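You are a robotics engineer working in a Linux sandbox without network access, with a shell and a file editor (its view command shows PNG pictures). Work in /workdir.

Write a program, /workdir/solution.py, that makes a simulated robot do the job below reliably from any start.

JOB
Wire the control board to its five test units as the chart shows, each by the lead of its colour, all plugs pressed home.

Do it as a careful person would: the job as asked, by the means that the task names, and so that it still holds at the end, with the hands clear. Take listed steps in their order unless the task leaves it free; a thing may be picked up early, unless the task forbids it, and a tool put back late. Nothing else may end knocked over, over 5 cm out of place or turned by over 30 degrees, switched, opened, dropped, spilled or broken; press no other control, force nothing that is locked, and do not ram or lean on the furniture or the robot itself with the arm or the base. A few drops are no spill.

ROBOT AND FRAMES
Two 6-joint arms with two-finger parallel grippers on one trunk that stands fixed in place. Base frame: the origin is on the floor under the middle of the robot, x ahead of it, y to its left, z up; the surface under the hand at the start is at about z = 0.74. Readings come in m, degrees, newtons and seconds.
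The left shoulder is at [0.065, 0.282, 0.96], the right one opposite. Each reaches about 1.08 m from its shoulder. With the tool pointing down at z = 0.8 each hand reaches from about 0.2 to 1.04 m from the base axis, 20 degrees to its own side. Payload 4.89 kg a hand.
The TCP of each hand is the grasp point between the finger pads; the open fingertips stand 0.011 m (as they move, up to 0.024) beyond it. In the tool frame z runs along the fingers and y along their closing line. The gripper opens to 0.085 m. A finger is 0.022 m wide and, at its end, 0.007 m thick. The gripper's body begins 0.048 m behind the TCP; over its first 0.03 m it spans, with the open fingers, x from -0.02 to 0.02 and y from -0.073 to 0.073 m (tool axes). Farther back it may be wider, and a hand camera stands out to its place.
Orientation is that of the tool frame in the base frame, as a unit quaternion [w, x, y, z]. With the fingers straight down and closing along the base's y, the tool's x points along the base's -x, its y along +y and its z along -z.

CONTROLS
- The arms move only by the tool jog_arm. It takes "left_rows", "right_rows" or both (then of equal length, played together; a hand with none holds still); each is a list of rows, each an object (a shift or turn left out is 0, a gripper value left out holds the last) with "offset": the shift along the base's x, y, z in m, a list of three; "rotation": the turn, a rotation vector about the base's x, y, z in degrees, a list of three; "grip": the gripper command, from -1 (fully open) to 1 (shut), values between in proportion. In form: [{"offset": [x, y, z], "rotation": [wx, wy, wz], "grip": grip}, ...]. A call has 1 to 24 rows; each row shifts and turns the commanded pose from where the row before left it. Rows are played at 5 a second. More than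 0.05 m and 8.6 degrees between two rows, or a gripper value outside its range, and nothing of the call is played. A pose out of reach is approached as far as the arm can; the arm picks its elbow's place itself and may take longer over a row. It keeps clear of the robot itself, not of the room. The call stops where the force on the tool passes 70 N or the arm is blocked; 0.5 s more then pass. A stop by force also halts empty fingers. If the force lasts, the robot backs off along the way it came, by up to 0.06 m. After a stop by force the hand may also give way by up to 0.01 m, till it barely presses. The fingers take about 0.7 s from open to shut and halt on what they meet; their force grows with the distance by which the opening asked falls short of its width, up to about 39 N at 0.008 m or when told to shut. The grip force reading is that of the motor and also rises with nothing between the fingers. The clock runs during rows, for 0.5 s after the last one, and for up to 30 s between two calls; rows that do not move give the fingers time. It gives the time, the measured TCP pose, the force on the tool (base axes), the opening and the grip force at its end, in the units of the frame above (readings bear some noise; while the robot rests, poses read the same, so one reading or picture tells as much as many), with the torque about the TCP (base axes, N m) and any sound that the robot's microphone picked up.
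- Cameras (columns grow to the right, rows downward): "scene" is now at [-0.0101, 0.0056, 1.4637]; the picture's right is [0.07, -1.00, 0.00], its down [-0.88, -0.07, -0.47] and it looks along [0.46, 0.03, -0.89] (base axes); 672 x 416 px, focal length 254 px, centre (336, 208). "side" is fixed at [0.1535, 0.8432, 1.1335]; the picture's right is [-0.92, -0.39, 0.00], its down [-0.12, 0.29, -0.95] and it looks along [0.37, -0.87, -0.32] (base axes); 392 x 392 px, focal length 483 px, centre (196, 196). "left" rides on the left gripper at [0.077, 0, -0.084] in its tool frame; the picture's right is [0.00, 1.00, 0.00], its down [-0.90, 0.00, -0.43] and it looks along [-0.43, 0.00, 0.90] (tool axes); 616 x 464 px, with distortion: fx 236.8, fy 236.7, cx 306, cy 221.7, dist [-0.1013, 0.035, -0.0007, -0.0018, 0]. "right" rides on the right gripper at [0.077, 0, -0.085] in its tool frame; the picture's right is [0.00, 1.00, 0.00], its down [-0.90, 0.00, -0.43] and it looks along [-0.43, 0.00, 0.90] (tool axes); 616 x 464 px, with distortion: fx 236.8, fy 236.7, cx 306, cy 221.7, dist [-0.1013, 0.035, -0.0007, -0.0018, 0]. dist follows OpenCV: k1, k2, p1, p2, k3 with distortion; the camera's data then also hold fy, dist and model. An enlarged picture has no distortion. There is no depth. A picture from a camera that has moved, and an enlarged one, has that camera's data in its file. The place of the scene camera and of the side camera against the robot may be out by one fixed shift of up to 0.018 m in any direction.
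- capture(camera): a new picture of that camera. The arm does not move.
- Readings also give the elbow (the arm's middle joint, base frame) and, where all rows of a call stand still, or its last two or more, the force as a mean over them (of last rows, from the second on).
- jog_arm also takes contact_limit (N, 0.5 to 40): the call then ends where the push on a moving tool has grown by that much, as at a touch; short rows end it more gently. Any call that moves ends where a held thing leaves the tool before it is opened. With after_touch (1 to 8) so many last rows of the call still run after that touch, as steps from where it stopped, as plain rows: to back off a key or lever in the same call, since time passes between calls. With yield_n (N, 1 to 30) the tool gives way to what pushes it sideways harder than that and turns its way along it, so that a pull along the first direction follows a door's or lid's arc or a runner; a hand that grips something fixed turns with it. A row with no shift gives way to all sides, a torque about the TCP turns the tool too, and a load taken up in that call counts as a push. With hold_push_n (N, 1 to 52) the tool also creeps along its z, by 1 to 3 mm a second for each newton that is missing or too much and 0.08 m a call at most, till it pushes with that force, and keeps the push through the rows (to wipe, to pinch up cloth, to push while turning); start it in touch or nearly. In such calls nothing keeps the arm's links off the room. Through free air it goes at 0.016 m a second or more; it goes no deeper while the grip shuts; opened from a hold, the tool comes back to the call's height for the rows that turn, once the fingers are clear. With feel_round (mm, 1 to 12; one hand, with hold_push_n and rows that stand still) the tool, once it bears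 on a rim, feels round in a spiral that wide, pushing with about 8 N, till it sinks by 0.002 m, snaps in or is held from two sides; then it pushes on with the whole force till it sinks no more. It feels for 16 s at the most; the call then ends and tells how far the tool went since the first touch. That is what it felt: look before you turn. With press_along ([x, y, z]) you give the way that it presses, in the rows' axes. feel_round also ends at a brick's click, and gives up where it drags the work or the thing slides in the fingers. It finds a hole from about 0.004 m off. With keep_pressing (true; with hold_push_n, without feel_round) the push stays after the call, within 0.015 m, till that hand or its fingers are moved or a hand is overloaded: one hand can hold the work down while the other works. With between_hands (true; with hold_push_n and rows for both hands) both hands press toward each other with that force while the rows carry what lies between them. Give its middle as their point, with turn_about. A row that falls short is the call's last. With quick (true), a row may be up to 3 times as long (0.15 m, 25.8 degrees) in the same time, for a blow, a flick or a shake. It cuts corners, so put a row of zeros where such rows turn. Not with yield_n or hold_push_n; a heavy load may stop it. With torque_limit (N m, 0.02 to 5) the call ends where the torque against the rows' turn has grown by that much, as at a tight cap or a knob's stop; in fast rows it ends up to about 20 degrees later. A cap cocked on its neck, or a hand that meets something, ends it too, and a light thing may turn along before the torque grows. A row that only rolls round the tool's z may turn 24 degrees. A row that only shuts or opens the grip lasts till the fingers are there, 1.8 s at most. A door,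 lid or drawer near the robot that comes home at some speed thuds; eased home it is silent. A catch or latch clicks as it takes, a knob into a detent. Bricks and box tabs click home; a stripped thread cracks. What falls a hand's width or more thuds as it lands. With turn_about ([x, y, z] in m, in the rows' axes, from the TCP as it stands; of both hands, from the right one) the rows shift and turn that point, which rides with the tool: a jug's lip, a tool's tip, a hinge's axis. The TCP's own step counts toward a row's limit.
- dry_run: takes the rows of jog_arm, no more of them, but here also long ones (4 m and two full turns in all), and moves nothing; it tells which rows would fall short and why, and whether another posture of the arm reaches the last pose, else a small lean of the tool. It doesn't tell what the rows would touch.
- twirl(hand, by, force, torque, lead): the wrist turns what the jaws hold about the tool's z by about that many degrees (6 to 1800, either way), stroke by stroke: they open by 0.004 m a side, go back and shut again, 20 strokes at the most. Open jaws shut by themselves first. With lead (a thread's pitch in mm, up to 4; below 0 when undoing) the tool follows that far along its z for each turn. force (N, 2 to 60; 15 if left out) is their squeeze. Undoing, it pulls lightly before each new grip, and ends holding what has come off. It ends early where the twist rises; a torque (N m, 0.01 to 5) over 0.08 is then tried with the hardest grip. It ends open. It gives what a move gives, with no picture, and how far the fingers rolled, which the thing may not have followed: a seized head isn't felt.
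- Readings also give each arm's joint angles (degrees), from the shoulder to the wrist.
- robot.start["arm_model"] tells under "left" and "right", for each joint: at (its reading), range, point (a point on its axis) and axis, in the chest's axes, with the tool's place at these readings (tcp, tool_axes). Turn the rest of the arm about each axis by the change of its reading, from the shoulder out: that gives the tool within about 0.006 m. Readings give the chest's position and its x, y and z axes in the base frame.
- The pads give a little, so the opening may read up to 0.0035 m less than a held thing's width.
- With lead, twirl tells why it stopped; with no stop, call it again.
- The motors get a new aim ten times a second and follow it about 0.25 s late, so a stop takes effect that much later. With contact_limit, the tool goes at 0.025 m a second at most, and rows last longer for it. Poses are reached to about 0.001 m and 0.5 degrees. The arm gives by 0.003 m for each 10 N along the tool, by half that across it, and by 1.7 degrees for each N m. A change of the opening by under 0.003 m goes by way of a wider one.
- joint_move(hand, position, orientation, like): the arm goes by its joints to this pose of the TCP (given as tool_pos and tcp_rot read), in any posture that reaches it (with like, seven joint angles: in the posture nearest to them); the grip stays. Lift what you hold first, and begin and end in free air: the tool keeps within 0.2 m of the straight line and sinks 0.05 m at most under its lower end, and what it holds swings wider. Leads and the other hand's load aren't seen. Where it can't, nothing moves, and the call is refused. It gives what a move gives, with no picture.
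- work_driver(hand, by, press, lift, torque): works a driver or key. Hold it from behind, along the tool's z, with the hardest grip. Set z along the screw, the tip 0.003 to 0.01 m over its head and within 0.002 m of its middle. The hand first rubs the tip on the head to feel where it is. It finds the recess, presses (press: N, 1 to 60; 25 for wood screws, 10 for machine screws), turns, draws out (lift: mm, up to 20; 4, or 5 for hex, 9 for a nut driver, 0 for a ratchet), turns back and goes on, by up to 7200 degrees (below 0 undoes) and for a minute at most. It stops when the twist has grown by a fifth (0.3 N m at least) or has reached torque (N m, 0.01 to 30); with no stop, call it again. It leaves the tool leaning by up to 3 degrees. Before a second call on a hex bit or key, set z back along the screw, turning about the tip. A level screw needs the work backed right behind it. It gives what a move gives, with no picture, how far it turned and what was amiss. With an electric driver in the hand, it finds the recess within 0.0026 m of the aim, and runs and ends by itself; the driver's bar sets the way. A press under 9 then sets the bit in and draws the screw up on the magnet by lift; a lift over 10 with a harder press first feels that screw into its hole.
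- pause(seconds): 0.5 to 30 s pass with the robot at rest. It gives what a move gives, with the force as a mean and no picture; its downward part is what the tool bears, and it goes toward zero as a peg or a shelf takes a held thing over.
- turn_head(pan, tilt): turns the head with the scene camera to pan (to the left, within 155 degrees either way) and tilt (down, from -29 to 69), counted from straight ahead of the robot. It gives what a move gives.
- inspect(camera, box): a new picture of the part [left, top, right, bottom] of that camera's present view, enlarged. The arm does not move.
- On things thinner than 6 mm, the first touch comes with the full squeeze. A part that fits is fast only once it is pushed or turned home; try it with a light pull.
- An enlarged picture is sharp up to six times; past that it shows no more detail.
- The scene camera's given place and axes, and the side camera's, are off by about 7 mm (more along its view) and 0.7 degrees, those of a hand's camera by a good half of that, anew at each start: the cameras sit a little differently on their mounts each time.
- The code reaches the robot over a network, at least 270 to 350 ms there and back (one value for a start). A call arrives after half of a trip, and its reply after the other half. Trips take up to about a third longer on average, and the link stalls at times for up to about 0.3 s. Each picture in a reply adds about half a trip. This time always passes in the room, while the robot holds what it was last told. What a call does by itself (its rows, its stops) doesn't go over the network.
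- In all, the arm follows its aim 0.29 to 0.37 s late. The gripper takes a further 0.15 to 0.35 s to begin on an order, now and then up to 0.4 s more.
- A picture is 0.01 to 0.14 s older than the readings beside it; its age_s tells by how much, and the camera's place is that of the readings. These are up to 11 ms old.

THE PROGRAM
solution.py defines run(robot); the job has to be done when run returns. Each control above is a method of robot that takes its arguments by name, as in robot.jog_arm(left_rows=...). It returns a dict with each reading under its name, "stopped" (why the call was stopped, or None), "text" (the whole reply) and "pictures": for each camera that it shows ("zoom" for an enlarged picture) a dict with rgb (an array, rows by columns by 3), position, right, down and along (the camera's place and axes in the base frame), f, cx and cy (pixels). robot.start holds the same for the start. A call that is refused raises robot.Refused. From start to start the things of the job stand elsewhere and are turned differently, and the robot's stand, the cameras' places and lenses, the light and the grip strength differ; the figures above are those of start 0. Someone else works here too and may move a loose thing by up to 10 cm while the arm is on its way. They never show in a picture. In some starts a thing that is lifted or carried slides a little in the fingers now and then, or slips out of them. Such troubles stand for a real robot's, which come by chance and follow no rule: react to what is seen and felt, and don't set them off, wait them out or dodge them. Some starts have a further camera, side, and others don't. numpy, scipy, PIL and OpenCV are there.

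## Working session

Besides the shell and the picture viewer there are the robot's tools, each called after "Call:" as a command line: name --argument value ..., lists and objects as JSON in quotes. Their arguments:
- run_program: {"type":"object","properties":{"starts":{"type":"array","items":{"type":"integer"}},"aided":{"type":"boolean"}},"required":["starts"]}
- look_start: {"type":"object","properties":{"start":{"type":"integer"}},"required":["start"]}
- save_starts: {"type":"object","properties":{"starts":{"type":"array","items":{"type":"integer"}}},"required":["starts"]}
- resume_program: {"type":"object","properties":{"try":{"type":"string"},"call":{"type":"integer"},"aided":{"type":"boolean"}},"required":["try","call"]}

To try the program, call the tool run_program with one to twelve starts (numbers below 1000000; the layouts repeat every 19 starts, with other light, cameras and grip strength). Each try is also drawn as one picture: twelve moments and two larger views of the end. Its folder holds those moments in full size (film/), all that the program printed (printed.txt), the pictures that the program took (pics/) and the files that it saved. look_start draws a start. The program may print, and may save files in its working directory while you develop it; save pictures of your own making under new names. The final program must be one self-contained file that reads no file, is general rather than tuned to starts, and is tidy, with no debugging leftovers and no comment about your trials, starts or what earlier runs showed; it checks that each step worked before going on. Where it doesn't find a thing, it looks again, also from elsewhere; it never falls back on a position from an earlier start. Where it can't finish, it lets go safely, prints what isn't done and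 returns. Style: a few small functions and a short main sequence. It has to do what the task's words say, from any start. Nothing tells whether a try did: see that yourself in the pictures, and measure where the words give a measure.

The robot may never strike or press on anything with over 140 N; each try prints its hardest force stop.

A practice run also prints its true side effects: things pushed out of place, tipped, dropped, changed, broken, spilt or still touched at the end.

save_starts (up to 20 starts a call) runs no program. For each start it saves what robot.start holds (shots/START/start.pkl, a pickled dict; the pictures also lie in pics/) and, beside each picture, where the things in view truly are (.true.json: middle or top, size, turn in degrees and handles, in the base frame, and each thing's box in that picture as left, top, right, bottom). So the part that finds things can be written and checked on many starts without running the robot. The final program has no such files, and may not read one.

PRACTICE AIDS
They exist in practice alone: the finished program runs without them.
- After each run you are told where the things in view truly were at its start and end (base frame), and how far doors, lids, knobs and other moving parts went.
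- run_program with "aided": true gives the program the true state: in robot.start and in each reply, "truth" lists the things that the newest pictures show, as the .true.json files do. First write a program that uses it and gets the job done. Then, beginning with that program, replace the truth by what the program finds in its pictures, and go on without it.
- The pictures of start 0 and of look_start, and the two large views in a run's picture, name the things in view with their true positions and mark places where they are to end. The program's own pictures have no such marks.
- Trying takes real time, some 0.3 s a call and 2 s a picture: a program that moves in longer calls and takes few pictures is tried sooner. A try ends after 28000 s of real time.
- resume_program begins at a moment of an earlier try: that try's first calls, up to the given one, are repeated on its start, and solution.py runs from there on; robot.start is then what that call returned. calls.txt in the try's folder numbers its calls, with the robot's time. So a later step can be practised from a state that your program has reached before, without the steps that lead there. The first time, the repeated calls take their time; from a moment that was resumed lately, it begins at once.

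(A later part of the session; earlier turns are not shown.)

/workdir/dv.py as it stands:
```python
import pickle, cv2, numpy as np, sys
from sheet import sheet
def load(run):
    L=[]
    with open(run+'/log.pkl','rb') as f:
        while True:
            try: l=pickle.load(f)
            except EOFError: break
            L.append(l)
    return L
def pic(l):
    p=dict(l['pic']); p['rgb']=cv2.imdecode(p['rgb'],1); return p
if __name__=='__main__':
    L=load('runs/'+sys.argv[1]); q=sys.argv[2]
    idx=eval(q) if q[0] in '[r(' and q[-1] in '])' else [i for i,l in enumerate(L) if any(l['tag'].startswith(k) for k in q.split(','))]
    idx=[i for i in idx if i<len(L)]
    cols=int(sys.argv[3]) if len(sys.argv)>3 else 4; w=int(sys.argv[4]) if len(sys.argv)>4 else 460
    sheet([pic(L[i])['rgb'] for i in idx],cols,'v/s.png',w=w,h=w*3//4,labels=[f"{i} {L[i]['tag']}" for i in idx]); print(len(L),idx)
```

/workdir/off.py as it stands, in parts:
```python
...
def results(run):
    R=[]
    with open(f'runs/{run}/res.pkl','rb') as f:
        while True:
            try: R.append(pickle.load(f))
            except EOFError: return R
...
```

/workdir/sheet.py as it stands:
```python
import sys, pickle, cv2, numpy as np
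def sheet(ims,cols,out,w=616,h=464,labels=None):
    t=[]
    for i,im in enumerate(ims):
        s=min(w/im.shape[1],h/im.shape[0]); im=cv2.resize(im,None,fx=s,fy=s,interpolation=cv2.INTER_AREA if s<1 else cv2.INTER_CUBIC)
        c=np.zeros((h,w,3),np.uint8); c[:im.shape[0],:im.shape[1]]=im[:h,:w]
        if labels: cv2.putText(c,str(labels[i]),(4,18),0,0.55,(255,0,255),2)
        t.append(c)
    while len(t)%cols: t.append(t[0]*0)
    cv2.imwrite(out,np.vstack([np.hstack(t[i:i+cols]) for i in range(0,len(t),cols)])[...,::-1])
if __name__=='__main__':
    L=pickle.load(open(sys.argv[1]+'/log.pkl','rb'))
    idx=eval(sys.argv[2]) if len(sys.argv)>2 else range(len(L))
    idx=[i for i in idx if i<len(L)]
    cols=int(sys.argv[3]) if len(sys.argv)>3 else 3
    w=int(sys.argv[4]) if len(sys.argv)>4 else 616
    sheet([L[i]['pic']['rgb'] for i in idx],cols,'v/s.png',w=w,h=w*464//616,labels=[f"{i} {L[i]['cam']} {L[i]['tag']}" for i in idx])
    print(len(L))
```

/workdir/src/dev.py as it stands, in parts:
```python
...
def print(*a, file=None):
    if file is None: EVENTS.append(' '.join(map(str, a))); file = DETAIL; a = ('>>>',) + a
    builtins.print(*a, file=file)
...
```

```bash
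cd /workdir; for s in 27 29 33 24; do echo "=== $s"; python3 ev.py 020_start$s | grep -A8 -m1 "blue" | cut -c1-330; done
```

```text
=== 27
#346 | p78 blue[.330 .056 .747][46 -2 -90] q1.04 e1 s:270,0,37,.005 | ag79 q.91 h80 q.88[.2 -.9 -3.8]t3 alt.53 in:False h81 q.89[-.1 -1.1 -2.8]t2 alt.53 SWEEP_MOUTH in:False h82 q.95[-.4 -1.2 -3.2]t3 alt.60 SWEEP_MOUTH in:False >>the plug did not go in LAY_DOWN <thud, thud, thud#395> 
#397 
#400 x 
#411 
#414 >>no plug was found that can be take 
#417 x x 
#432 
#435 
#438 >>no plug was found that can be take 
=== 29
#397 | p106 blue[.323 .145 .745][72 -2 -4] q1.1 e1 s:0,0,37,.005 | ag107 q1.11 h108 q.91[-.7 .7 -.4]t0 alt.51 in:False h109 q1.02[-.1 .7 -1 ]t1 alt.53 SWEEP_MOUTH in:True 
#439 x 
#450 x 
#457 
#460 UNPLUG TAKE_SEATED <pop#467> h124 q1.02[.1 .7 .7]t1 alt.59 in:True 
#485 x 
#496 
#499 
#502 UNPLUG TAKE_SEATED <pop#509> h137 q1.02[-.7 -.1 -.3]t0 alt.57 in:True 
=== 33
#358 | p77 blue[.265 .086 .746][94 -2 -9] q0.95 e0 s:0,0,37,.005 | ag78 q1.09 h79 q.97[.1 .2 -1.7]t-0 alt.54 in:True 
#391 x 
#398 x 
#409 
#412 UNPLUG TAKE_SEATED <pop#420> h94 q.91[-0 -.3 -.1]t1 alt.54 in:True 
#439 
#442 x 
#453 
#456 UNPLUG TAKE_SEATED <pop#463> h107 q.95[-0 .1 -.5]t1 alt.53 in:True 
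=== 24
#298 | p71 blue[.279 -.065 .749][-28 -2 -21] q1.04 e1 s:None s:180,16,49,.007 R | ag72 q1.27 h73 q1.16[-.6 .1 1.1]t0 alt.62 in:True 
#361 
#364 x 
#371 
#374 UNPLUG TAKE_SEATED <pop#381> h84 q.97[.3 -.1 -.9]t1 alt.58 in:True 
#399 x 
#406 x 
#413 
#416 UNPLUG TAKE_SEATED <pop#422> h97 q1.01[.4 -.1 .6]t-0 alt.59 in:True 
```

```bash
cd /workdir; python3 ev.py 020_start31 | cut -c1-330; tail -22 runs/020_start31/detail.txt | cut -c1-260; python3 dv.py 020_start30 'range(0,24)' 6 310
```

```text
#49 | p23 red[.294 -.144 .747][83 -1 -6] q1.12 e1 s:0,0,37,.005 | ag24 q1.19 h25 q.84[-.3 -.1 -1.3]t1 alt.43 in:True 
#84 | p29 red[.375 -.071 .753][-131 20 69] q0.91 e1 s:270,24,43,.007 | ag30 q.82 <thud#98> >>the fingers missed the plug 
#103 
#106 | p36 red[.391 -.068 .757][-118 19 89] q0.76 e3 s:None s:None m:None m:None UNPLUG TAKE_SEATED <pop#116> h37 q1.03[.2 -.4 -.7]t0 alt.45 in:True 
#132 | p41 red[.379 -.003 .751][-97 11 86] q0.83 e1 s:270,16,37,.004 | ag42 q1.17 h43 q.72[.1 .8 .1]t-0 alt.47 in:True 
#166 | p47 brown[.313 .045 .751 ][-146 6 -1] q1.09 e1 s:0,0,37,.007 | ag48 q1.26 h49 q.86[0 .6 .4]t-1 alt.42 in:False h50 q.83[-.8 .2 1.2]t-1 alt.42 SWEEP_MOUTH in:True 
#209 | p54 brown[.401 .037 .750][-102 12 -87] q0.89 e1 s:None s:None m:None m:None UNPLUG TAKE_SEATED <pop#220> h55 q.86[.1 -0 -0 ]t3 alt.50 in:True 
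#238 | p59 brown[.387 .055 .747][-117 4 1] q1.18 e0 s:None s:None m:None m:None UNPLUG TAKE_SEATED <pop#249> h60 q1.04[-1 -.2 -.1]t-2 alt.56 in:True 
#267 | p64 brown[.383 .057 .747][-120 4 1] q1.24 e1 s:None s:None m:0,16,90,-.001 | ag65 q1.31 >>the plug cannot be seated as it is LAY_DOWN UNPLUG TAKE_SEATED <pop#290> h66 q.37[-.6 .7 1 ]t-1 alt.35 in:False h67 q.99[-.5 -.4 1.2]t0 alt.65 SWEEP_MOUTH in:False h68 q1.26[-.8 .6 1.8]t2 alt.65 SWEEP_MOUTH in:False >>the plug did no
#325 | p72 brown[.347 .042 .747][138 -2 -7] q1.2 e1 s:None s:None | p74 brown[.261 -.039 .758][118 40 -63] q0.7 e1 s:270,0,43,.007 | ag75 q1.03 <STOP#344 stopped in row 3 (left hand): the held thing left the tool; the commanded pose is now the > >>the fingers missed the plug 
#350 | p79 brown[.255 -.030 .750][126 1 -69] q1.17 e0 s:270,-8,43,.005 | ag80 q1.07 <STOP#365 stopped in row 1: the simulation cannot go on; the commanded pose is now the measured one >
  #351 t=722.6 L 4  [0.3773, 0.0396, 0.9575] [  0. -10.   0.] F [0.0, -0.2, 0.4] gap 0.0298 
  #352 pic 78 measure_plug brown
  #353 t=725.2 L 6  [0.2943, -0.1007, 0.9614] [  0. -10.   0.] F [-1.0, 0.6, -0.4] gap 0.0298 
  #354 pic 79 measure_plug brown
= fit_plug brown[ 0.255  -0.0308  0.7501][126.   1. -69.] q1.17 ERR [-0.   0.2  0.1] dtilt -1 cpu 2.4
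= measure_plug brown[ 0.255  -0.0308  0.7501][126.   1. -69.] q1.17 ERR [-0.   0.2  0.1] dtilt -1 cpu 2.5
grip_to_seat left  brown[ 0.255  -0.0308  0.7501][126.   1. -69.] q1.17 3.0 
= grip_to_seat Grip(270,-8,43,0.0052)  cpu 0.4
pick_up left  brown[ 0.255  -0.0308  0.7501][126.   1. -69.] q1.17 Grip(270,-8,43,0.0052) 
  #357 t=731.5 L 2  [0.2944, -0.1006, 0.9614] [  0. -10.   0.] F [0.7, -0.8, 0.0] gap 0.0262 
  #358 t=735.9 L 17  [0.2673, -0.0425, 0.8086] [-67. -45. -18.] F [0.2, -0.6, 0.1] gap 0.0262 
  #359 pic 80 pick_up brown
= fit_again brown[ 0.2549 -0.0309  0.7501][125.   1. -69.] q1.07 ERR [-0.1  0.1  0.1] dtilt -1 cpu 0.8
  #360 t=739.5 L 2 {'contact_limit': 7} [0.2685, -0.0431, 0.7811] [-68. -45. -18.] F [0.1, 0.1, 0.3] gap 0.0262 
  #361 t=740.9 L 2 {'contact_limit': 7} [0.2678, -0.0411, 0.7804] [-68. -45. -18.] F [-0.6, 0.4, -0.6] gap 0.0262 
  #362 t=742.5 L 2 {'contact_limit': 7} [0.2681, -0.0425, 0.7687] [-68. -45. -18.] F [-0.1, -0.9, 0.6] gap 0.0262 
  #363 t=744.5 L 2  [0.2684, -0.0429, 0.7695] [-68. -45. -18.] F [1.3, 0.8, 2.7] gap 0.0128 
  #364 t=746.2 L 4  [0.2691, -0.0412, 0.8591] [-68. -45. -18.] F [0.0, -0.5, -0.3] gap 0.0128 
= pick_up brown[-0.002  -0.      0.0255][ -0. -47. -90.] q1.07  cpu 0.8
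draw_clear left  brown 3 
  #365 t=749.9 L 24  [0.2493, -0.0366, 1.0631] [ 24. -16.   0.] F [3.0, -20.0, 1.2] gap 0.0001 stopped in row 1: the simulation cannot go on; the commanded pose is now the measured one stopped in row 1: the simulation cannot go on; the commanded pose is now th
= draw_clear None  cpu 0.0
28 [0, 1, 2, 3, 4, 5, 6, 7, 8, 9, 10, 11, 12, 13, 14, 15, 16, 17, 18, 19, 20, 21, 22, 23]
```

View /workdir/v/s.png

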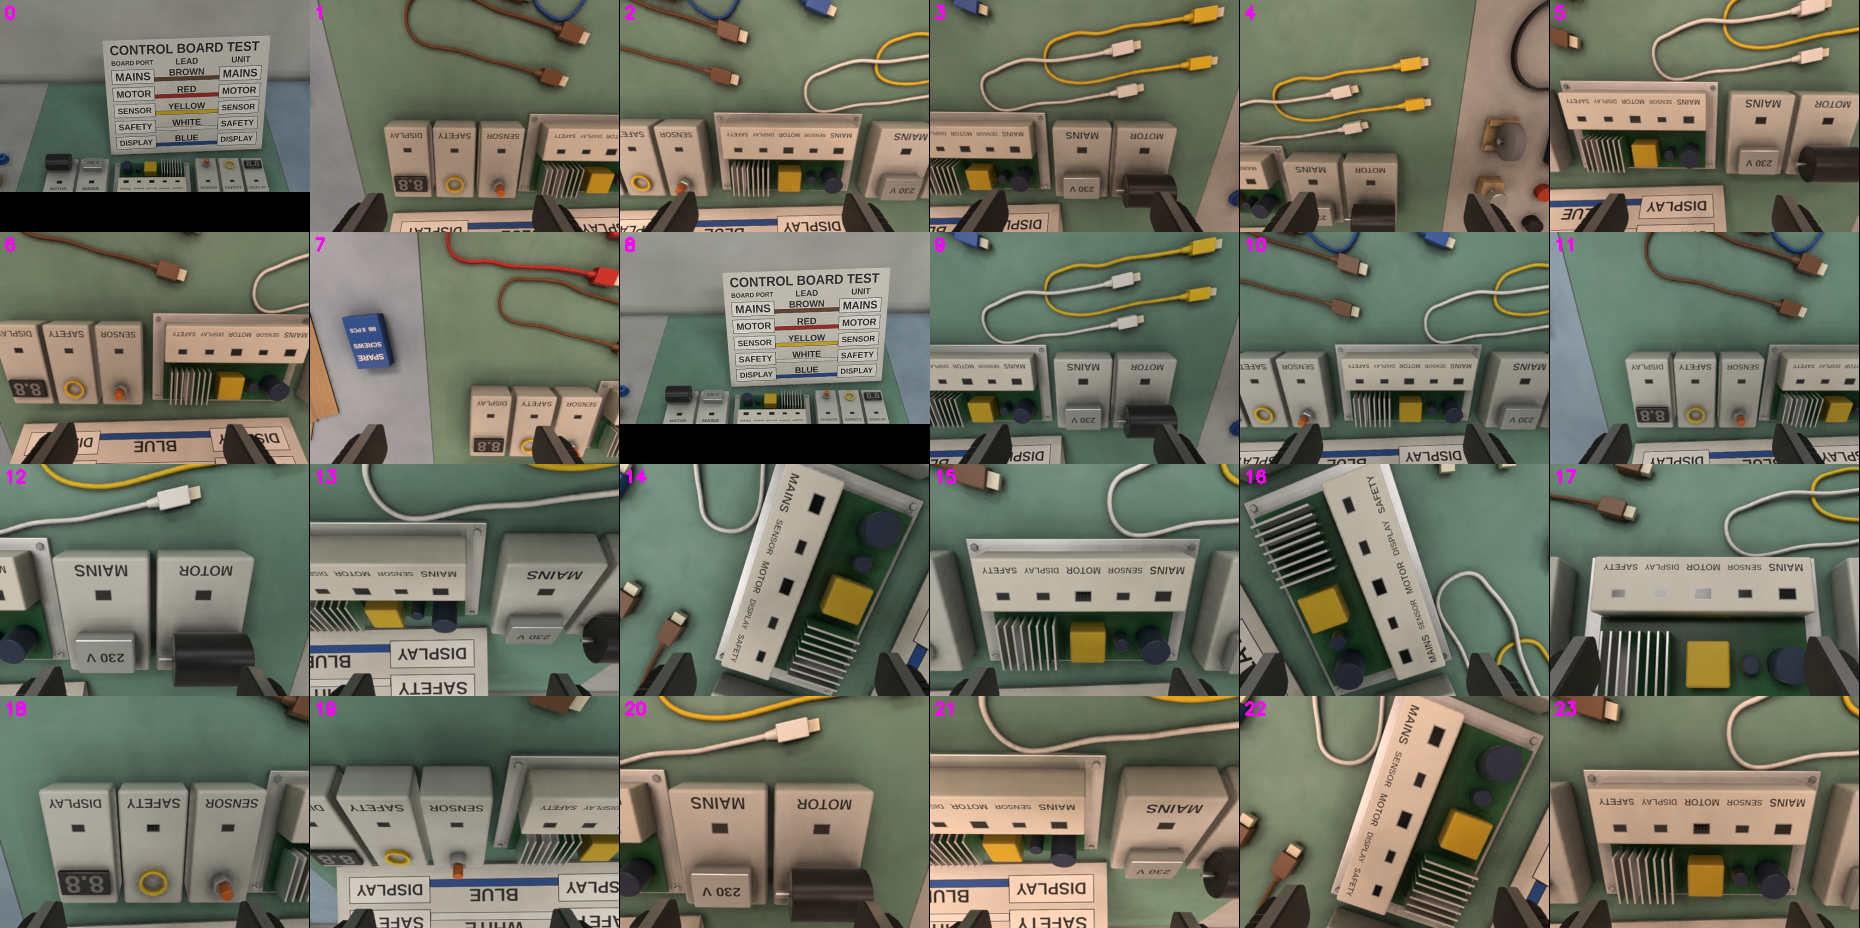

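```bash
cd /workdir; cat > tr.py <<'E'
import sys,numpy as np
from dv import load
run,col=sys.argv[1:3]; a=int(sys.argv[3]) if len(sys.argv)>3 else 0; b=int(sys.argv[4]) if len(sys.argv)>4 else 10**6
L=load('runs/'+run); last=None
for i,l in enumerate(L):
    if not a<=i<=b: continue
    T=[t for t in l['truth'] or [] if t['name'].startswith(col)]
    s=' '.join(f"{t['name'].split()[1][0]}{t['centre']}"+(f"t{t['tilt']}" if 'tilt' in t else '') for t in T)
    if s!=last and s: print(i,'#%d'%l['n'],l['tag'],s)
    last=s
E
python3 tr.py 020_start33 blue 0 90; python3 tr.py 020_start29 blue 0 115; python3 tr.py 020_start24 blue 0 80; python3 tr.py 020_start27 blue 0 90; python3 - <<'E'
exec(open('off.py').read())
L=load('runs/020_start30')
for i in (2,10,23,15):
    rgb=pic(L[i])['rgb']; print(np.percentile(rgb.reshape(-1,3),97,axis=0))
E
```

```text
0 #5  l[0.265, -0.021, 0.744] p[0.22, 0.079, 0.746]t90 p[0.268, 0.087, 0.746]t90
36 #129 measure_held red l[0.266, -0.021, 0.744] p[0.22, 0.079, 0.746]t90 p[0.268, 0.087, 0.746]t90
54 #230 measure_held white l[0.252, -0.023, 0.743] p[0.22, 0.079, 0.746]t90 p[0.265, 0.087, 0.746]t90
79 #376 measure_held blue l[0.275, -0.099, 0.791] p[0.156, -0.179, 0.684]t24 p[0.317, -0.016, 0.86]t53
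80 #390 plug_spots blue l[0.339, -0.088, 0.781] p[0.166, -0.143, 0.731]t59 p[0.45, -0.012, 0.788]t0
87 #402 measure_plug blue l[0.339, -0.088, 0.781] p[0.166, -0.143, 0.731]t60 p[0.45, -0.012, 0.788]t0
88 #404 measure_plug blue l[0.339, -0.088, 0.781] p[0.166, -0.143, 0.731]t59 p[0.45, -0.012, 0.788]t0
0 #5  l[0.269, 0.059, 0.743] p[0.287, 0.166, 0.746]t90 p[0.332, 0.147, 0.746]t90
96 #349 measure_held yellow l[0.265, 0.057, 0.743] p[0.287, 0.166, 0.746]t90 p[0.322, 0.145, 0.746]t90
108 #415 measure_held blue l[0.342, -0.03, 0.791] p[0.205, -0.092, 0.704]t36 p[0.367, 0.039, 0.86]t52
109 #424 measure_held blue l[0.359, -0.032, 0.794] p[0.215, -0.076, 0.732]t62 p[0.366, 0.04, 0.861]t52
110 #438 plug_spots blue l[0.391, -0.034, 0.778] p[0.215, -0.078, 0.733]t67 p[0.5, 0.038, 0.788]t0
0 #5  l[0.25, -0.096, 0.743] p[0.241, -0.002, 0.746]t90 p[0.284, -0.023, 0.746]t90
25 #68 measure_held red l[0.249, -0.096, 0.743] p[0.241, -0.002, 0.746]t90 p[0.284, -0.023, 0.746]t90
61 #255 measure_held yellow l[0.182, -0.075, 0.653] p[0.183, -0.064, 0.477]t3 p[0.28, -0.065, 0.749]t93
73 #348 measure_held blue l[0.244, -0.017, 0.777] p[0.184, -0.032, 0.621]t5 p[0.313, -0.011, 0.86]t64
74 #360 plug_spots blue l[0.338, -0.011, 0.771] p[0.161, -0.002, 0.729]t59 p[0.45, -0.012, 0.788]t0
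0 #5  l[0.26, -0.04, 0.743] p[0.286, 0.065, 0.746]t90 p[0.329, 0.044, 0.746]t90
49 #197 measure_held white l[0.263, -0.041, 0.743] p[0.286, 0.065, 0.746]t90 p[0.329, 0.044, 0.746]t90
61 #263 measure_held yellow l[0.246, -0.056, 0.685] p[0.238, -0.08, 0.522]t6 p[0.333, 0.051, 0.746]t90
62 #278 plug_spots yellow l[0.245, -0.053, 0.685] p[0.234, -0.069, 0.522]t4 p[0.333, 0.051, 0.746]t90
67 #296 measure_held yellow l[0.243, -0.053, 0.684] p[0.232, -0.066, 0.52]t3 p[0.337, 0.044, 0.746]t90
68 #302 plug_spots yellow l[0.243, -0.047, 0.684] p[0.232, -0.062, 0.521]t3 p[0.331, 0.056, 0.746]t90
73 #321 measure_held yellow l[0.243, -0.048, 0.684] p[0.232, -0.062, 0.521]t3 p[0.331, 0.056, 0.746]t90
80 #365 measure_held blue l[0.281, -0.016, 0.788] p[0.219, -0.059, 0.625]t7 p[0.369, 0.086, 0.861]t53
81 #372 measure_held blue l[0.277, 0.02, 0.776] p[0.225, 0.016, 0.606]t2 p[0.369, 0.087, 0.859]t53
82 #381 measure_held blue l[0.277, 0.024, 0.778] p[0.227, 0.021, 0.606]t2 p[0.37, 0.087, 0.86]t51
83 #396 plug_spots blue l[0.178, -0.228, 0.018] p[0.275, -0.125, 0.006]t90 p[0.19, -0.207, 0.012]t105
[219. 182. 157.]
[181. 172. 160.]
[209. 175. 148.]
[194. 186. 171.]
```

```bash
cd /workdir; grep -n -A42 "^pick_up left  blue\[ *0.265" runs/020_start33/detail.txt | grep -v "^[0-9]*-= \(let\|press\)" | sed 's/contact_limit/cl/; s/, .press_along.: \[0, 0, -1\]//' | cut -c1-200 | head -48; python3 dv.py 020_start33 '[74,75,77,78,79,80,81,82]' 4 460
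```

```text
533:pick_up left  blue[0.2655 0.0867 0.7457][93.  0.  0.] q0.95 Grip(0,0,37,0.0052) 
534-  #365 t=704.3 L 2  [0.3819, 0.1513, 0.9604] [  0. -10.  -0.] F [0.2, 0.6, 0.1] gap 0.024 
535-  #366 t=708.9 L 18  [0.2701, 0.0704, 0.8037] [-87. -53.  -0.] F [0.3, -0.3, 0.1] gap 0.024 
536-  #367 pic 78 pick_up blue
537-= fit_again blue[0.2651 0.0872 0.7457][93.  0.  0.] q1.09 ERR [ 0.1  0.2 -0.3] dtilt 0 cpu 0.6
538-  #368 t=712.3 L 2 {'cl': 7} [0.266, 0.0695, 0.7762] [-87. -53.  -0.] F [-0.1, -0.3, 0.1] gap 0.024 
539-  #369 t=714.0 L 2 {'cl': 7} [0.2652, 0.0693, 0.7633] [-87. -53.  -0.] F [0.0, 0.1, -0.4] gap 0.024 
540-  #370 t=715.4 L 2 {'cl': 7} [0.2657, 0.0692, 0.7632] [-87. -53.  -0.] F [-1.2, 0.8, 2.2] gap 0.0235 
541-  #371 t=717.4 L 2  [0.2652, 0.0697, 0.7635] [-87. -53.   0.] F [-1.4, 0.4, 3.5] gap 0.013 
542-  #372 t=719.1 L 4  [0.263, 0.069, 0.8606] [-86. -53.   0.] F [0.2, 0.7, 0.2] gap 0.013 
543-= pick_up blue[-0.0031  0.      0.0249][ -0. -53.   0.] q1.09  cpu 0.6
544-draw_clear left  blue 0 
545-  #373 t=724.7 L 23  [0.2528, -0.0899, 0.8897] [ -0. -15.  -0.] F [0.1, -0.5, 0.8] gap 0.013 
546-= draw_clear None  cpu 0.0
547-  #375 t=726.8 L 4  [0.3203, -0.016, 0.8832] [ -0. -15.  -0.] F [0.3, -1.3, 0.1] gap 0.013 
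548-measure_held left blue[-0.0031  0.      0.0249][ -0. -53.   0.] q1.09 
549-  #376 pic 79 measure_held blue
550-= fit_held_plug blue[ 0.3171 -0.0158  0.8583][-180.   37.    0.] q0.97 ERR [ 0.1  0.2 -1.7] dtilt -0 cpu 1.0
551-= fit_held_plug blue[ 0.3172 -0.0159  0.8583][-180.   43.  -90.] q0.54 ERR [ 0.2  0.1 -1.7] dtilt -6 cpu 1.0
552-= measure_held blue[-0.0034  0.      0.0249][ -0. -52.   0.] q0.97  cpu 2.1
553-  #378 t=732.5 L 9  [0.4095, -0.0098, 0.8299] [ 0. 38. -0.] F [0.1, -0.1, 0.0] gap 0.013 
554-  #379 t=734.7 L 2 {'cl': 7} [0.4332, -0.0116, 0.8164] [ 0. 38. -0.] F [-0.6, 0.8, -0.2] gap 0.013 
555-  #380 t=736.0 L 2 {'cl': 7} [0.4323, -0.0116, 0.8174] [ 0. 38.  0.] F [-0.2, -0.1, 0.5] gap 0.013 
556-press_home left blue[-0.0034  0.      0.0249][ -0. -52.   0.] q0.97 
557-  #381 t=740.2 L 5 {'hold_push_n': 16, 'feel_round': 6} [0.4317, -0.0122, 0.8038] [-0. 40.  0.] F [0.0, 1.5, 2.7] gap 0.013 stopped in row 5 (left hand): it sank and bears again, or is held from t
558-  #382 t=741.6 L 2  [0.4328, -0.0119, 0.8047] [ 0. 38. -0.] F [-0.8, -0.4, -1.7] gap 0.0127 
559-press_firmly left 
560-  #383 t=743.5 L 5 {'hold_push_n': 26} [0.4321, -0.0118, 0.8041] [ 1. 39. -0.] F [-3.9, 4.5, 26.1] gap 0.0127 
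561-  #384 t=745.5 L 5 {'hold_push_n': 2} [0.4327, -0.012, 0.8044] [ 0. 38. -0.] F [-0.9, -0.1, 0.4] gap 0.0127 
564-let_go left 
565-  #385 t=747.2 L 2  [0.4327, -0.0121, 0.8044] [-0. 38.  0.] F [0.6, -0.1, 0.1] gap 0.022 
566-  #386 t=749.3 L 6  [0.3354, -0.0113, 0.9295] [-0. 38.  0.] F [-0.1, 0.5, -0.5] gap 0.022 
568-plug_spots right  blue (0, 0) 
569-  #387 t=750.7 L 2  [0.3361, -0.0115, 0.9502] [-0. 38.  0.] F [-0.1, 0.3, -0.1] gap 0.022 
570-  #388 t=754.7 L 15  [0.446, 0.3285, 1.3837] [ 0. -0. -0.] F [0.0, 0.3, -0.1] gap 0.022 
571-  #389 t=758.5 R 14  [0.4103, -0.0021, 1.0205] [  0. -15.   0.] F [-0.9, 0.6, 0.7] gap 0.022 
572-  #390 pic 80 plug_spots blue
573-  #391 pic 81 plug_spots blue
574-= plug_spots ([ 0.3661 -0.4144  0.7494])  cpu 0.2
575-measure_plug right  blue [ 0.3661 -0.4144  0.7494] 
205 [74, 75, 77, 78, 79, 80, 81, 82]
```

View /workdir/v/s.png

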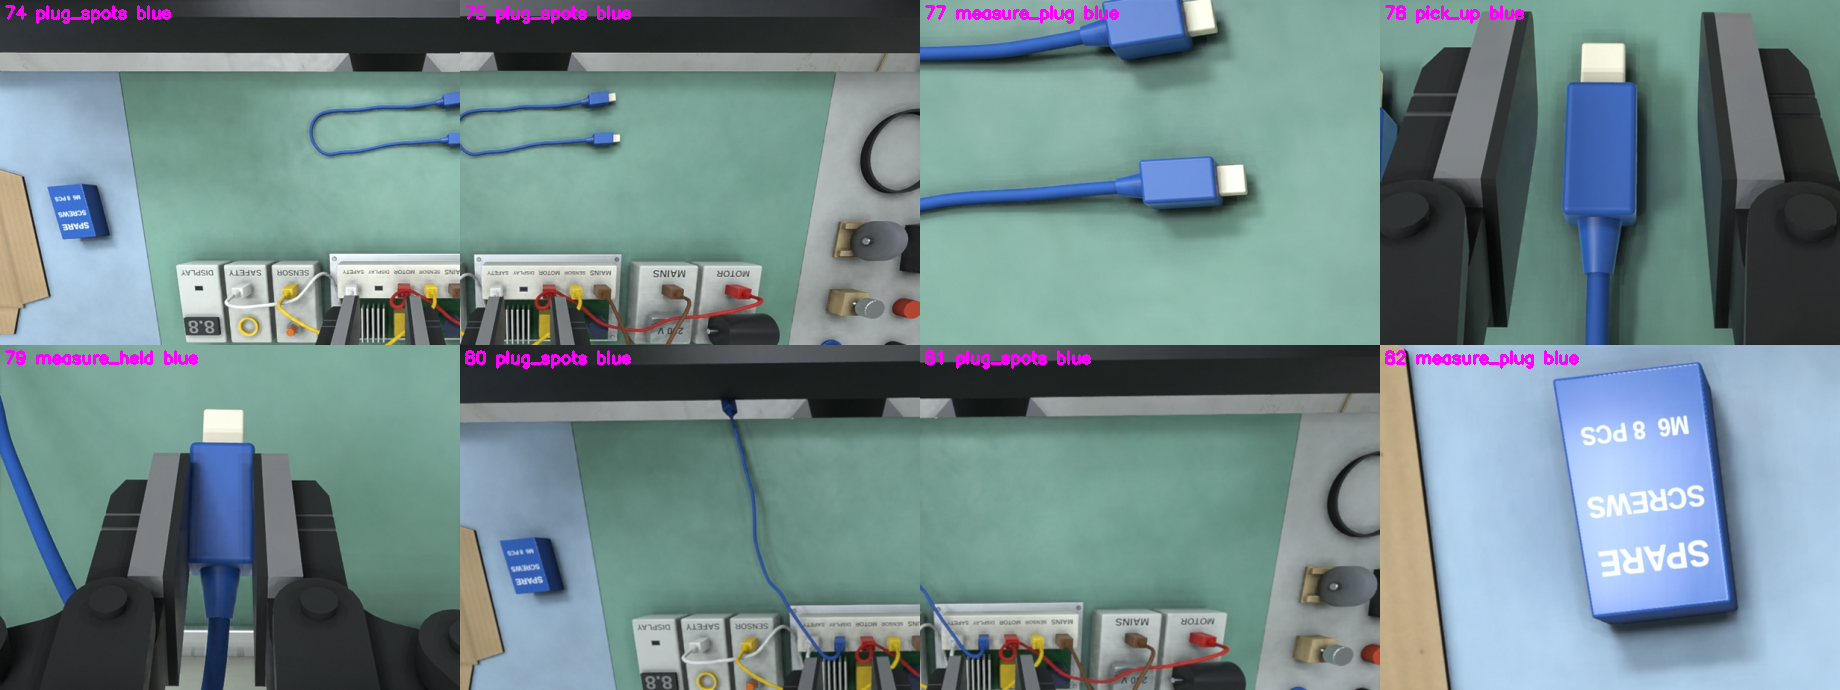

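```bash
cd /workdir; sed -n '/^def draw_clear/,/^def measure_held/p' src_v3/e_work.py; cat > t30.py <<'E'
exec(open('off.py').read())
import glob,re
for run in sorted(glob.glob('runs/019_start*')+glob.glob('runs/020_start*')+glob.glob('runs/013_start*')):
    name=run[5:]
    try: W=pickle.load(open(run+'/wiring.pkl','rb'))[0]
    except Exception: continue
    L=load(run); R=results(name); row=np.mean([s[0] for p in W.values() for s in p]); out=[]
    for k,r in enumerate(R):
        if r[0]=='draw_clear' and r[1]<len(L):
            col=r[2][0]; py=W[col][0][1]
            def free(l):
                T=[t for t in l['truth'] or [] if t['name']==col+' plug']
                T=[t for t in T if t['centre'][2]<0.78 ]
                return T[0] if T else None
            a=free(L[r[1]]); j=next((j for j in range(r[1],len(L)) if L[j]['tag'].startswith('plug_spots')),None)
            b=(free(L[j]) or free(L[j+1])) if j and j+1<len(L) else None
            f=lambda t:'?' if not t else f"{(t['centre'][0]-row)*1e3:.0f},{(t['centre'][1]-py)*1e3:.0f}"+('!' if t['centre'][2]<0.74 else '')
            out.append(f"{col[:2]}{'*' if r[2][1] else ''} {f(a)}>{f(b)}")
    print(name[:3],name[9:],' | '.join(out[:9]))
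E
python3 t30.py
```

```text
def draw_clear(hand, bench, colour, spread):
    """Lift the lead off its neighbours and let its other plug down on the open bench."""
    x, y = bench.row - 0.2, bench.sockets[colour, "port"][1] - 0.08 + spread * RANDOM.uniform(-0.02, 0.06)
    axes = tool_axes(spread * RANDOM.uniform(-20, 20), -15)
    hand.move(*[(bench.table * Z + place, axes) for place in ((x, hand.place[1], 0.33), (x, y, 0.33), (x, y, 0.15))])


def measure_held(hand, expected):
013 10 re -177,-135>-136,-117 | br -80,-90>-78,-88 | wh* -60,-116>-40,-112 | wh* -98,-170>-89,-189 | ye -116,-32>-112,-22 | bl -69,-224>-57,-222 | bl* -165,-76>-161,-94
013 12 re -76,-127>-191,-118 | re* -194,-72>-192,-70 | br -199,-94>-200,-108 | br* -137,-72>-125,-79 | wh -117,-113>-122,-103 | ye -47,-143>-208,-162 | ye* -148,114>-124,103 | bl -54,-131>-51,-123 | bl* -231,92>-213,73
013 13 re -202,-195>-202,-195 | re* -203,-30>-197,-43 | br -54,-147>-210,-201 | br* -66,-122>-62,-114 | br* -183,-62>-168,-61 | wh -128,46>-112,56 | ye -148,-71>-147,-70 | bl -188,-14>-120,-12 | bl* -146,-17>-141,-16
013 14 re -178,-157>-168,-165 | br -73,-63>-81,-80 | wh -209,5>-209,5 | ye -158,-49>-109,-49 | bl -223,-165>-194,-161
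013 8 re -158,-193>-144,-198 | br -74,-69>-71,-69 | wh -105,71>-89,80 | ye -207,-81>-207,-78 | bl -167,-9>-166,-8
013 9 re -212,-55>-159,-49 | br -124,-156>-94,-148 | wh -126,39>-117,46 | ye -114,-103>-112,-102 | bl -126,-23>-147,-9
019 0 re -204,-38>-204,-38 | br -64,-87>-64,-83 | wh -141,1>-139,3 | ye -155,-51>-141,-45 | bl -165,-201>-152,-201
019 1 re -172,-174>-190,-175 | re* -179,-162>-167,-171 | br -80,-105>-80,-105 | wh -101,-1>-101,-1 | wh* -232,-45>-224,-24 | ye -108,12>-99,20 | bl -168,12>-158,9
019 15 re -159,-184>-143,-188 | br -71,-102>-77,-109 | wh -125,-24>-125,-24 | ye -126,-29>-100,-38 | bl -170,1>-154,-4
019 16 re -164,-182>-153,-190 | br -76,-90>-73,-87 | wh -122,4>-120,5 | ye -89,9>-89,12 | bl -172,3>-155,-5
019 17 re -156,-158>-156,-158 | br -77,-108>-77,-108 | wh -147,-5>-143,-5 | wh* -211,-75>-228,-63 | ye -131,-129>-119,-111 | ye* -191,-69>-190,-74 | bl -205,-42>-188,-15
019 18 re -175,-164>-164,-172 | br -76,-111>-79,-111 | wh -151,43>-141,54 | ye -162,-143>-142,-142 | bl -164,32>-164,34
019 2 re -181,-129>-137,-115 | br -81,-93>-70,-97 | wh -223,-61>-202,-47 | wh* -201,-99>-200,-96 | wh* -79,164>-79,156 | ye -116,24>-111,28 | bl -155,23>-154,23 | wh* -189,-55>-191,-53 | wh* -59,4>-58,13
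019 3 re -184,-153>-159,-128 | br -64,-104>-55,-63 | br* -92,-23>-76,-31 | br* -157,-82>-158,-81 | wh -145,50>-145,50 | wh* -194,-99>-194,-99 | wh* -220,-82>-220,-74 | ye -111,-72>-106,-62 | bl -136,-110>-119,-102
019 4 re -179,-151>-170,-162 | br -70,-68>-60,-51 | wh -106,15>-106,15 | ye -172,-179>-185,-170 | bl -35,-263>-42,-241 | bl* -109,-15>-106,-19
019 5 re -106,-197>-106,-197 | br -64,-127>-189,-194 | br* -185,-92>-184,-84 | wh -45,-147>-64,-92 | wh* -80,-80>-71,-82 | ye -157,-118>-149,-93 | bl -179,-3>-115,17
019 6 re -163,-186>-148,-191 | br -73,-85>-73,-85 | wh -155,-150>-88,-72 | ye -95,6>-96,9 | ye* -149,-41>-146,-39 | ye* -129,157>-91,98 | bl -170,26>-154,33 | ye* -217,-98>-203,-92 | ye* -129,-40>-163,7
019 7 re -175,-174>-165,-182 | br -67,-95>-60,-87 | wh -129,28>-119,37 | ye -210,-70>-212,-51 | bl -233,-105>-226,-101
020 21 re -173,-133>-132,-117 | br -75,-74>-69,-76 | wh -181,29>-181,29 | ye -160,-56>-155,-50 | bl -247,-73>-207,-65
020 22 re -150,-178>-154,-164 | br -71,-105>-66,-72 | wh -137,39>-137,39 | ye -149,-159>-130,-158 | bl -130,-188>-130,-184
020 24 re -122,-141>-121,-143 | br -121,-176>-97,-110 | wh -59,-6>-65,12 | ye -107,1>-107,3 | bl -266,-20!>-289,10! | bl* -264,30!>-295,33! | bl* -264,-29!>-285,4! | bl* -262,63!>-291,65! | bl* -260,86!>-291,65!
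020 25 re -162,-192>-147,-197 | br -73,-87>-70,-77 | wh -169,-107>-100,-60 | ye -96,11>-96,13 | bl -184,-168>-171,-174
020 27 re -158,-196>-143,-200 | br -69,-69>-76,-46 | wh -161,-101>-109,-74 | ye -181,-86>-181,-86 | bl -281,-97!>-225,-163!
020 28 re -214,-52>-213,-45 | br -69,-135>-62,-84 | br* -167,-49>-168,-49 | wh -124,30>-116,36 | ye -208,-127>-217,-133 | bl -140,-108>-135,-103
020 29 re -178,-134>-132,-117 | br -82,-92>-77,-95 | wh -150,-57>-85,-37 | wh* -156,-119>-145,-102 | ye -153,52>-143,63 | bl -295,-130!>-285,-116! | bl* -297,31!>-285,4! | bl* -297,12!>-285,-6! | bl* -299,-44!>-291,-29!
020 31 re -96,-135>-74,-91 | re* -69,-23>-71,-23 | br -46,-44>-48,-46 | br* -98,-23>-62,-28 | br* -98,-28>-66,-26 | br* -101,-20>-103,-42
020 32 re -201,-201>-201,-201 | br -84,-164>-84,-164 | br* -90,-146>-88,-141 | wh -141,18>-136,17 | ye -199,283>-199,283 | ye* -257,-175>-215,-180 | bl -184,-2>-147,23
020 33 re -187,-151>-176,-159 | br -74,-62>-73,-62 | wh -148,-9>-148,-9 | ye -160,-54>-110,-49 | bl -294,-167!>-284,-131! | bl* -295,-45!>-293,-31! | bl* -303,21!>-285,-2! | bl* -302,-7!>-295,-18! | bl* -302,-20!>-295,-18!
020 36 re -153,-148>-153,-148 | br -77,-108>-77,-108 | wh -143,-38>-101,-27 | ye -219,-89>-221,-88 | ye* -203,183>-126,143 | bl -204,-35>-189,-8
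```

```bash
cd /workdir; for s in 21 22 25 28 32 36; do echo "=== $s"; python3 ev.py 020_start$s | sed -E 's/ alt-?[0-9.]+//g; s/\[[-. 0-9]*\]t-?[0-9]+//g; s/ \| ag[0-9]+ q[-0-9.]+//g; s/ q[0-9.]+ e[0-9]+//g; s/SWEEP_MOUTH/SW/g; s/UNPLUG TAKE_SEATED/UNPLUG/g; s/<pop#[0-9]+>//g; s/the plug //g; s/in:True/OK/g; s/in:False/no/g' | cut -c1-260; done
```

```text
=== 21

#49 | p23 red[.287 -.055 .745][103 -1 -2] s:180,0,37,.005 h25 q.99 OK 
#82 | p29 red[.318 -.046 .748][-170 3 -90] s:270,0,43,.005 h31 q.97 OK 
#111 | p35 brown[.329 .004 .746 ][110 -1 -3] s:0,0,43,.005 h37 q1.15 OK 
#146 | p41 brown[.382 .058 .749][-108 1 40] s:None s:None m:0,-16,43,.001 h43 q.93 OK 
#179 | p47 white[.325 .207 .746][118 -6 -23] s:180,16,49,.002 h49 q.73 OK 
#213 | p53 white[.268 .036 .748][157 -12 -89] s:None s:None m:270,0,55,.003 R h55 q.54 OK 
#245 | p59 yellow[.367 .385 .745][82 -1 -8] s:180,-8,37,.002 h61 q.83 OK 
#280 | p65 yellow[.293 .053 .747][166 -5 -20] s:180,8,49,.002 R h67 q.96 OK 
#315 | p71 blue[.289 .111 .746 ][79 -2 -5] s:0,0,37,.005 h73 q.88 OK 
#349 | p77 blue[.242 -.026 .746][-180 -1 -90] s:270,0,37,.005 R h79 q.86 OK -0.6 -0.7 1.3 -0.5 -0.3 -1.4 -1.0 -0.5 -1.0 -1.0  ((brown, port))  PRESS_AGAIN TAKE_SEATED -0.5 -0.4 -0.3 -0.5 -0.4 -2.0 -0.8 -0.6 -0.8 -0.9  ()  >>>>> All five leads are plugged in.
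=== 22

#49 | p23 red[.333 -.149 .746][86 -1 -2] s:0,0,37,.005 h25 q1.01 OK 
#81 | p29 red[.345 -.144 .750][-163 14 3] s:180,0,37,.007 h31 q1.06 OK 
#114 | p35 brown[.374 -.053 .746][82 -0 -2] s:0,0,37,.005 h37 q1.16 OK 
#146 | p41 brown[.434 .011 .753][-113 21 81] s:270,32,37,.004 h43 q.78 OK 
#176 | p47 white[.384 .262 .748][104 4 -5] s:0,0,43,.005 h49 q.99 OK 
#212 | p53 white[.361 -.004 .747][134 1 -89] s:270,-8,49,.002 R h55 q.59 OK 
#247 | p59 yellow[.340 .294 .746][68 1 -3] s:0,0,37,.005 h61 q.98 OK 
#281 | p65 yellow[.369 -.106 .746][-120 -2 3] s:180,0,43,.004 R h67 q.98 OK 
#314 | p71 blue[.323 .034 .747][130 1 -2] s:0,0,37,.005 h73 q1.04 OK 
#348 | p77 blue[.369 -.196 .747][-100 1 3] s:0,0,43,.005 R h79 q1.10 OK -0.4 -0.2 -0.7 -0.8 -0.7 -1.1 -0.4 -1.3 -0.8 -0.9  ()  >>>>> All five leads are plugged in.
=== 25

#49 | p23 red[.290 -.202 .747 ][88 -1 -3] s:0,0,37,.005 h25 q1.02 OK 
#81 | p29 red[.301 -.176 .747][-130 1 -0] s:180,8,37,.002 >>cannot be seated as it is LAY_DOWN 
#106 | p34 red[.252 -.068 .750][-174 1 -80] s:270,0,43,.005 h36 q1.00 OK 
#137 | p40 brown[.334 -.039 .747][95 -2 -1] s:0,0,43,.005 h42 q1.00 OK 
#168 | p46 brown[.378 .006 .750][-113 15 86] s:270,24,37,.004 h48 q.75 no h49 q.77 SW OK 
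#208 | p53 white[.322 .101 .745][104 -4 -19] s:180,16,43,.004 h55 q.83 OK 
#243 | p59 white[.349 -.104 .748][-159 -0 -85] s:None s:None m:270,0,55,.005 R h61 q.66 OK 
#276 | p65 yellow[.276 .322 .747][95 -1 -11] s:0,0,37,.005 h67 q.88 OK 
#307 | p71 yellow[.352 .065 .750][129 14 -88] s:270,-8,43,.004 R h73 q.75 OK 
#339 | p77 blue[.255 .044 .746][96 -3 -11] s:0,0,37,.005 h79 q.91 OK 
#375 | p83 blue[.278 -.186 .746][-136 -2 5] s:0,0,43,.005 R h85 q1.16 >>cannot be seated as it is LAY_DOWN 
#401 | p89 blue[.268 -.120 .746][-150 -3 2] s:0,0,43,.005 R h91 q1.19 >>cannot be seated as it is LAY_DOWN 
#428 | p95 blue[.235 -.112 .746][-169 -5 2] s:180,8,37,.002 R h97 q1.08 OK -1.1 -0.7 -1.3 -0.6 -1.9 -1.1 -1.2 0.6 -0.2 -1.5  ()  >>>>> All five leads are plugged in.
=== 28

#49 | p23 red[.261 -.030 .746][91 1 -0] s:0,0,37,.005 h25 q1.01 OK 
#81 | p29 red[.238 -.025 .750][172 5 -5] s:0,0,37,.007 h31 q.87 >>cannot be seated as it is LAY_DOWN 
#106 | p35 red[.247 -.072 .750][-158 12 -16] s:180,8,37,.007 h37 q.96 OK 
#137 | p41 brown[.323 -.087 .745][77 0 2] s:0,0,37,.005 h43 q1.03 OK 
#169 | p47 brown[.389 -.000 .753][-104 19 53] s:0,-16,37,.003 h49 q.64 no h50 q.83 SW no h51 q.90 SW no >>did not go in LAY_DOWN 
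#218 | p55 brown[.283 .008 .748][-130 -1 36] s:0,-24,37,.004 >>is not square between the LAY_DOWN 
#242 | p60 brown[.273 -.000 .748][-130 -1 45] s:0,-32,37,.003 >>is not square between the LAY_DOWN UNPLUG  h62 q.99 OK 
#285 | p66 brown[.283 .034 .749][-129 9 88] s:270,8,31,.007 h68 q.59 no h69 q.60 SW no h70 q.62 SW OK 
#335 | p74 white[.333 .183 .745][84 -1 -9] s:0,0,37,.005 h76 q.75 OK 
#369 | p80 white[.333 -.007 .746][130 -2 2] s:None s:None m:0,-8,55,.001 R >>cannot be seated as it is LAY_DOWN 
#391 | p85 white[.253 -.153 .746][-170 -3 29] s:0,-24,43,.004 R h87 q.96 OK 
#422 | p91 yellow[.288 .286 .746][83 -2 -8] s:0,0,37,.005 h93 q.89 OK 
#455 | p97 yellow[.232 -.081 .749][-142 13 -88] s:270,0,37,.007 R h99 q.71 OK 
#488 | p103 blue[.291 .063 .745][103 -3 1] s:0,0,37,.005 h105 q1.01 OK 
#520 | p109 blue[.314 -.115 .748][-147 9 2] s:0,0,43,.005 R h111 q1.14 >>the hand did not get through LAY_DOWN 
#548 | p115 blue[.311 -.080 .748][169 12 -1] s:0,0,43,.007 R h117 q1.09 OK 0.7 0.7 -0.0 1.2 -0.1 -1.2 -0.3 -0.6 2.3 -1.2  ((brown, unit), (white, port))  PRESS_AGAIN TAKE_SEATED PRESS_AGAIN TAKE_SEATED 0.6 0.3 2.6 0.3 0.1 -1.0 -0.6 -1.4 0.8 -1.3  ((brown, port
=== 32

#49 | p23 red[.270 -.126 .746][128 -0 2] s:0,0,37,.005 h25 q.99 OK 
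#81 | p29 red[.248 -.181 .748][-138 -1 90] s:270,0,37,.005 h31 q.24 >>cannot be seated as it is LAY_DOWN 
#106 | p35 red[.291 -.069 .748][-178 9 -1] s:0,0,31,.007 h37 q.86 OK 
#140 | p41 brown[.341 -.078 .747][47 1 1] s:0,0,49,.005 <STOP#166 stopped in row 1 (left hand): the force on the tool passed its limit at 70 N (the readings> >>is not square between the LAY_DOWN 
#178 | p46 brown[.372 -.101 .747][53 1 0] s:0,0,31,.005 h48 q1.12 <snap stops so far: 1, the#201> OK 
#210 | p52 brown[.361 -.057 .750][-148 22 3] s:180,0,37,.007 h54 q.87 <snap stops so far: 1, the#233> OK 
#242 | p58 white[.322 .181 .747][91 1 -10] s:180,0,37,.005 h60 q.91 <snap stops so far: 1, the#266> OK 
#275 | p64 white[.312 -.027 .747][161 -3 -66] s:None s:None m:270,-24,55,.005 R h66 q.66 <snap stops so far: 1, the#299> OK 
#309 | p70 yellow[.277 .344 .747 ][58 -1 -3] s:0,0,31,.005 <thud stops so far: 1, the#327> <STOP#327 stopped in row 12 (left hand): the held thing left the tool; the commanded pose is now the> >>is not square between the 
#333 | p75 yellow[.251 .335 .745][56 -2 -4] s:None s:None | p77 yellow[.318 .313 .747][49 1 -4] s:0,0,37,.005 h79 q.97 <snap stops so far: 1, the#393> OK 
#402 | p83 yellow[.234 -.128 .747][-144 -1 -88] s:270,0,37,.005 R h85 q.81 no h86 q.79 SW no h87 q.68 SW no >>did not go in LAY_DOWN 
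#451 | p91 yellow[.244 -.05 .750][-123 15 -9] s:0,0,31,.007 R h93 q.94 <snap stops so far: 1, the#475> OK 
#484 | p97 blue[.266 -.038 .745][122 -6 4] s:0,0,37,.005 h99 q1.07 <snap stops so far: 1, the#511> OK 
#521 | p103 blue[.301 .010 .749][-179 14 2] s:0,0,37,.007 R h105 q.95 <snap stops so far: 1, the#544> OK 0.8 0.6 -0.2 -0.9 -0.3 -1.1 -0.3 -1.3 2.6 -1.2  ((red, port), (white, port))  PRESS_AGAIN TAKE_SEATED PRESS_AGAIN TAKE_SEATED 1.0 0.1 -0.4 -1.0 -0.7 -1.5 -
=== 36

#49 | p23 red[.268 -.119 .746][90 -1 -3] s:0,0,37,.005 h25 q.97 OK 
#83 | p29 red[.296 -.127 .752][-156 17 -74] s:270,0,37,.007 h31 q.93 no h32 q.95 SW no h33 q.91 SW no >>did not go in LAY_DOWN 
#136 | p37 red[.266 -.079 .748][-174 1 -90] s:270,0,37,.005 h39 q.81 OK 
#168 | p43 brown[.318 -.050 .746][69 1 -2] s:0,0,37,.005 h45 q1.04 OK 
#198 | p49 brown[.372 -.024 .752][-105 20 90] s:270,8,43,.007 h51 q.72 OK 
#231 | p55 white[.321 .144 .746 ][114 -5 5] s:0,0,49,.005 h57 q.84 OK 
#264 | p61 white[.348 -.071 .746][-173 -3 -88] s:None s:None m:270,-8,55,.001 R h63 q.54 OK 
#295 | p67 yellow[.317 .310 .747][64 1 -4] s:0,0,37,.005 h69 q.86 OK 
#332 | p73 yellow[.228 -.036 .748][-136 -4 -50] s:270,-32,37,.004 R >>something is in the fingers' way 
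#349 | p78 yellow[.228 -.036 .749][-138 -3 -42] s:0,32,43,.004 R <STOP#363 stopped in row 3 (right hand): the held thing left the tool; the commanded pose is now the> >>the fingers missed 
#369 | p83 yellow[.224 -.034 .747][-140 -5 -41] s:180,32,43,.003 R >>something is in the fingers' way UNPLUG  h85 q.91 no h86 q.99 SW no h87 q1.02 SW OK 
#428 | p91 yellow[.323 .195 .747][119 3 4] s:0,-8,43,.002 R h93 q1.03 OK 
#461 | p97 blue[.272 -.038 .747][47 -1 -0] s:0,-8,49,.002 h99 q.98 OK 
#510 | p103 blue[.26 -.019 .747][126 2 3] s:0,0,37,.005 R h105 q.90 OK 0.8 1.1 -0.6 0.1 -0.4 -1.1 -0.9 -1.3 -0.5 -0.7  ((red, port), (yellow, port))  PRESS_AGAIN TAKE_SEATED PRESS_AGAIN TAKE_SEATED -0.2 0.4 2.4 -0.4 -0.2 -1.1 -0.5 -1.3 -0.4 -1.1  ((brown, port
```

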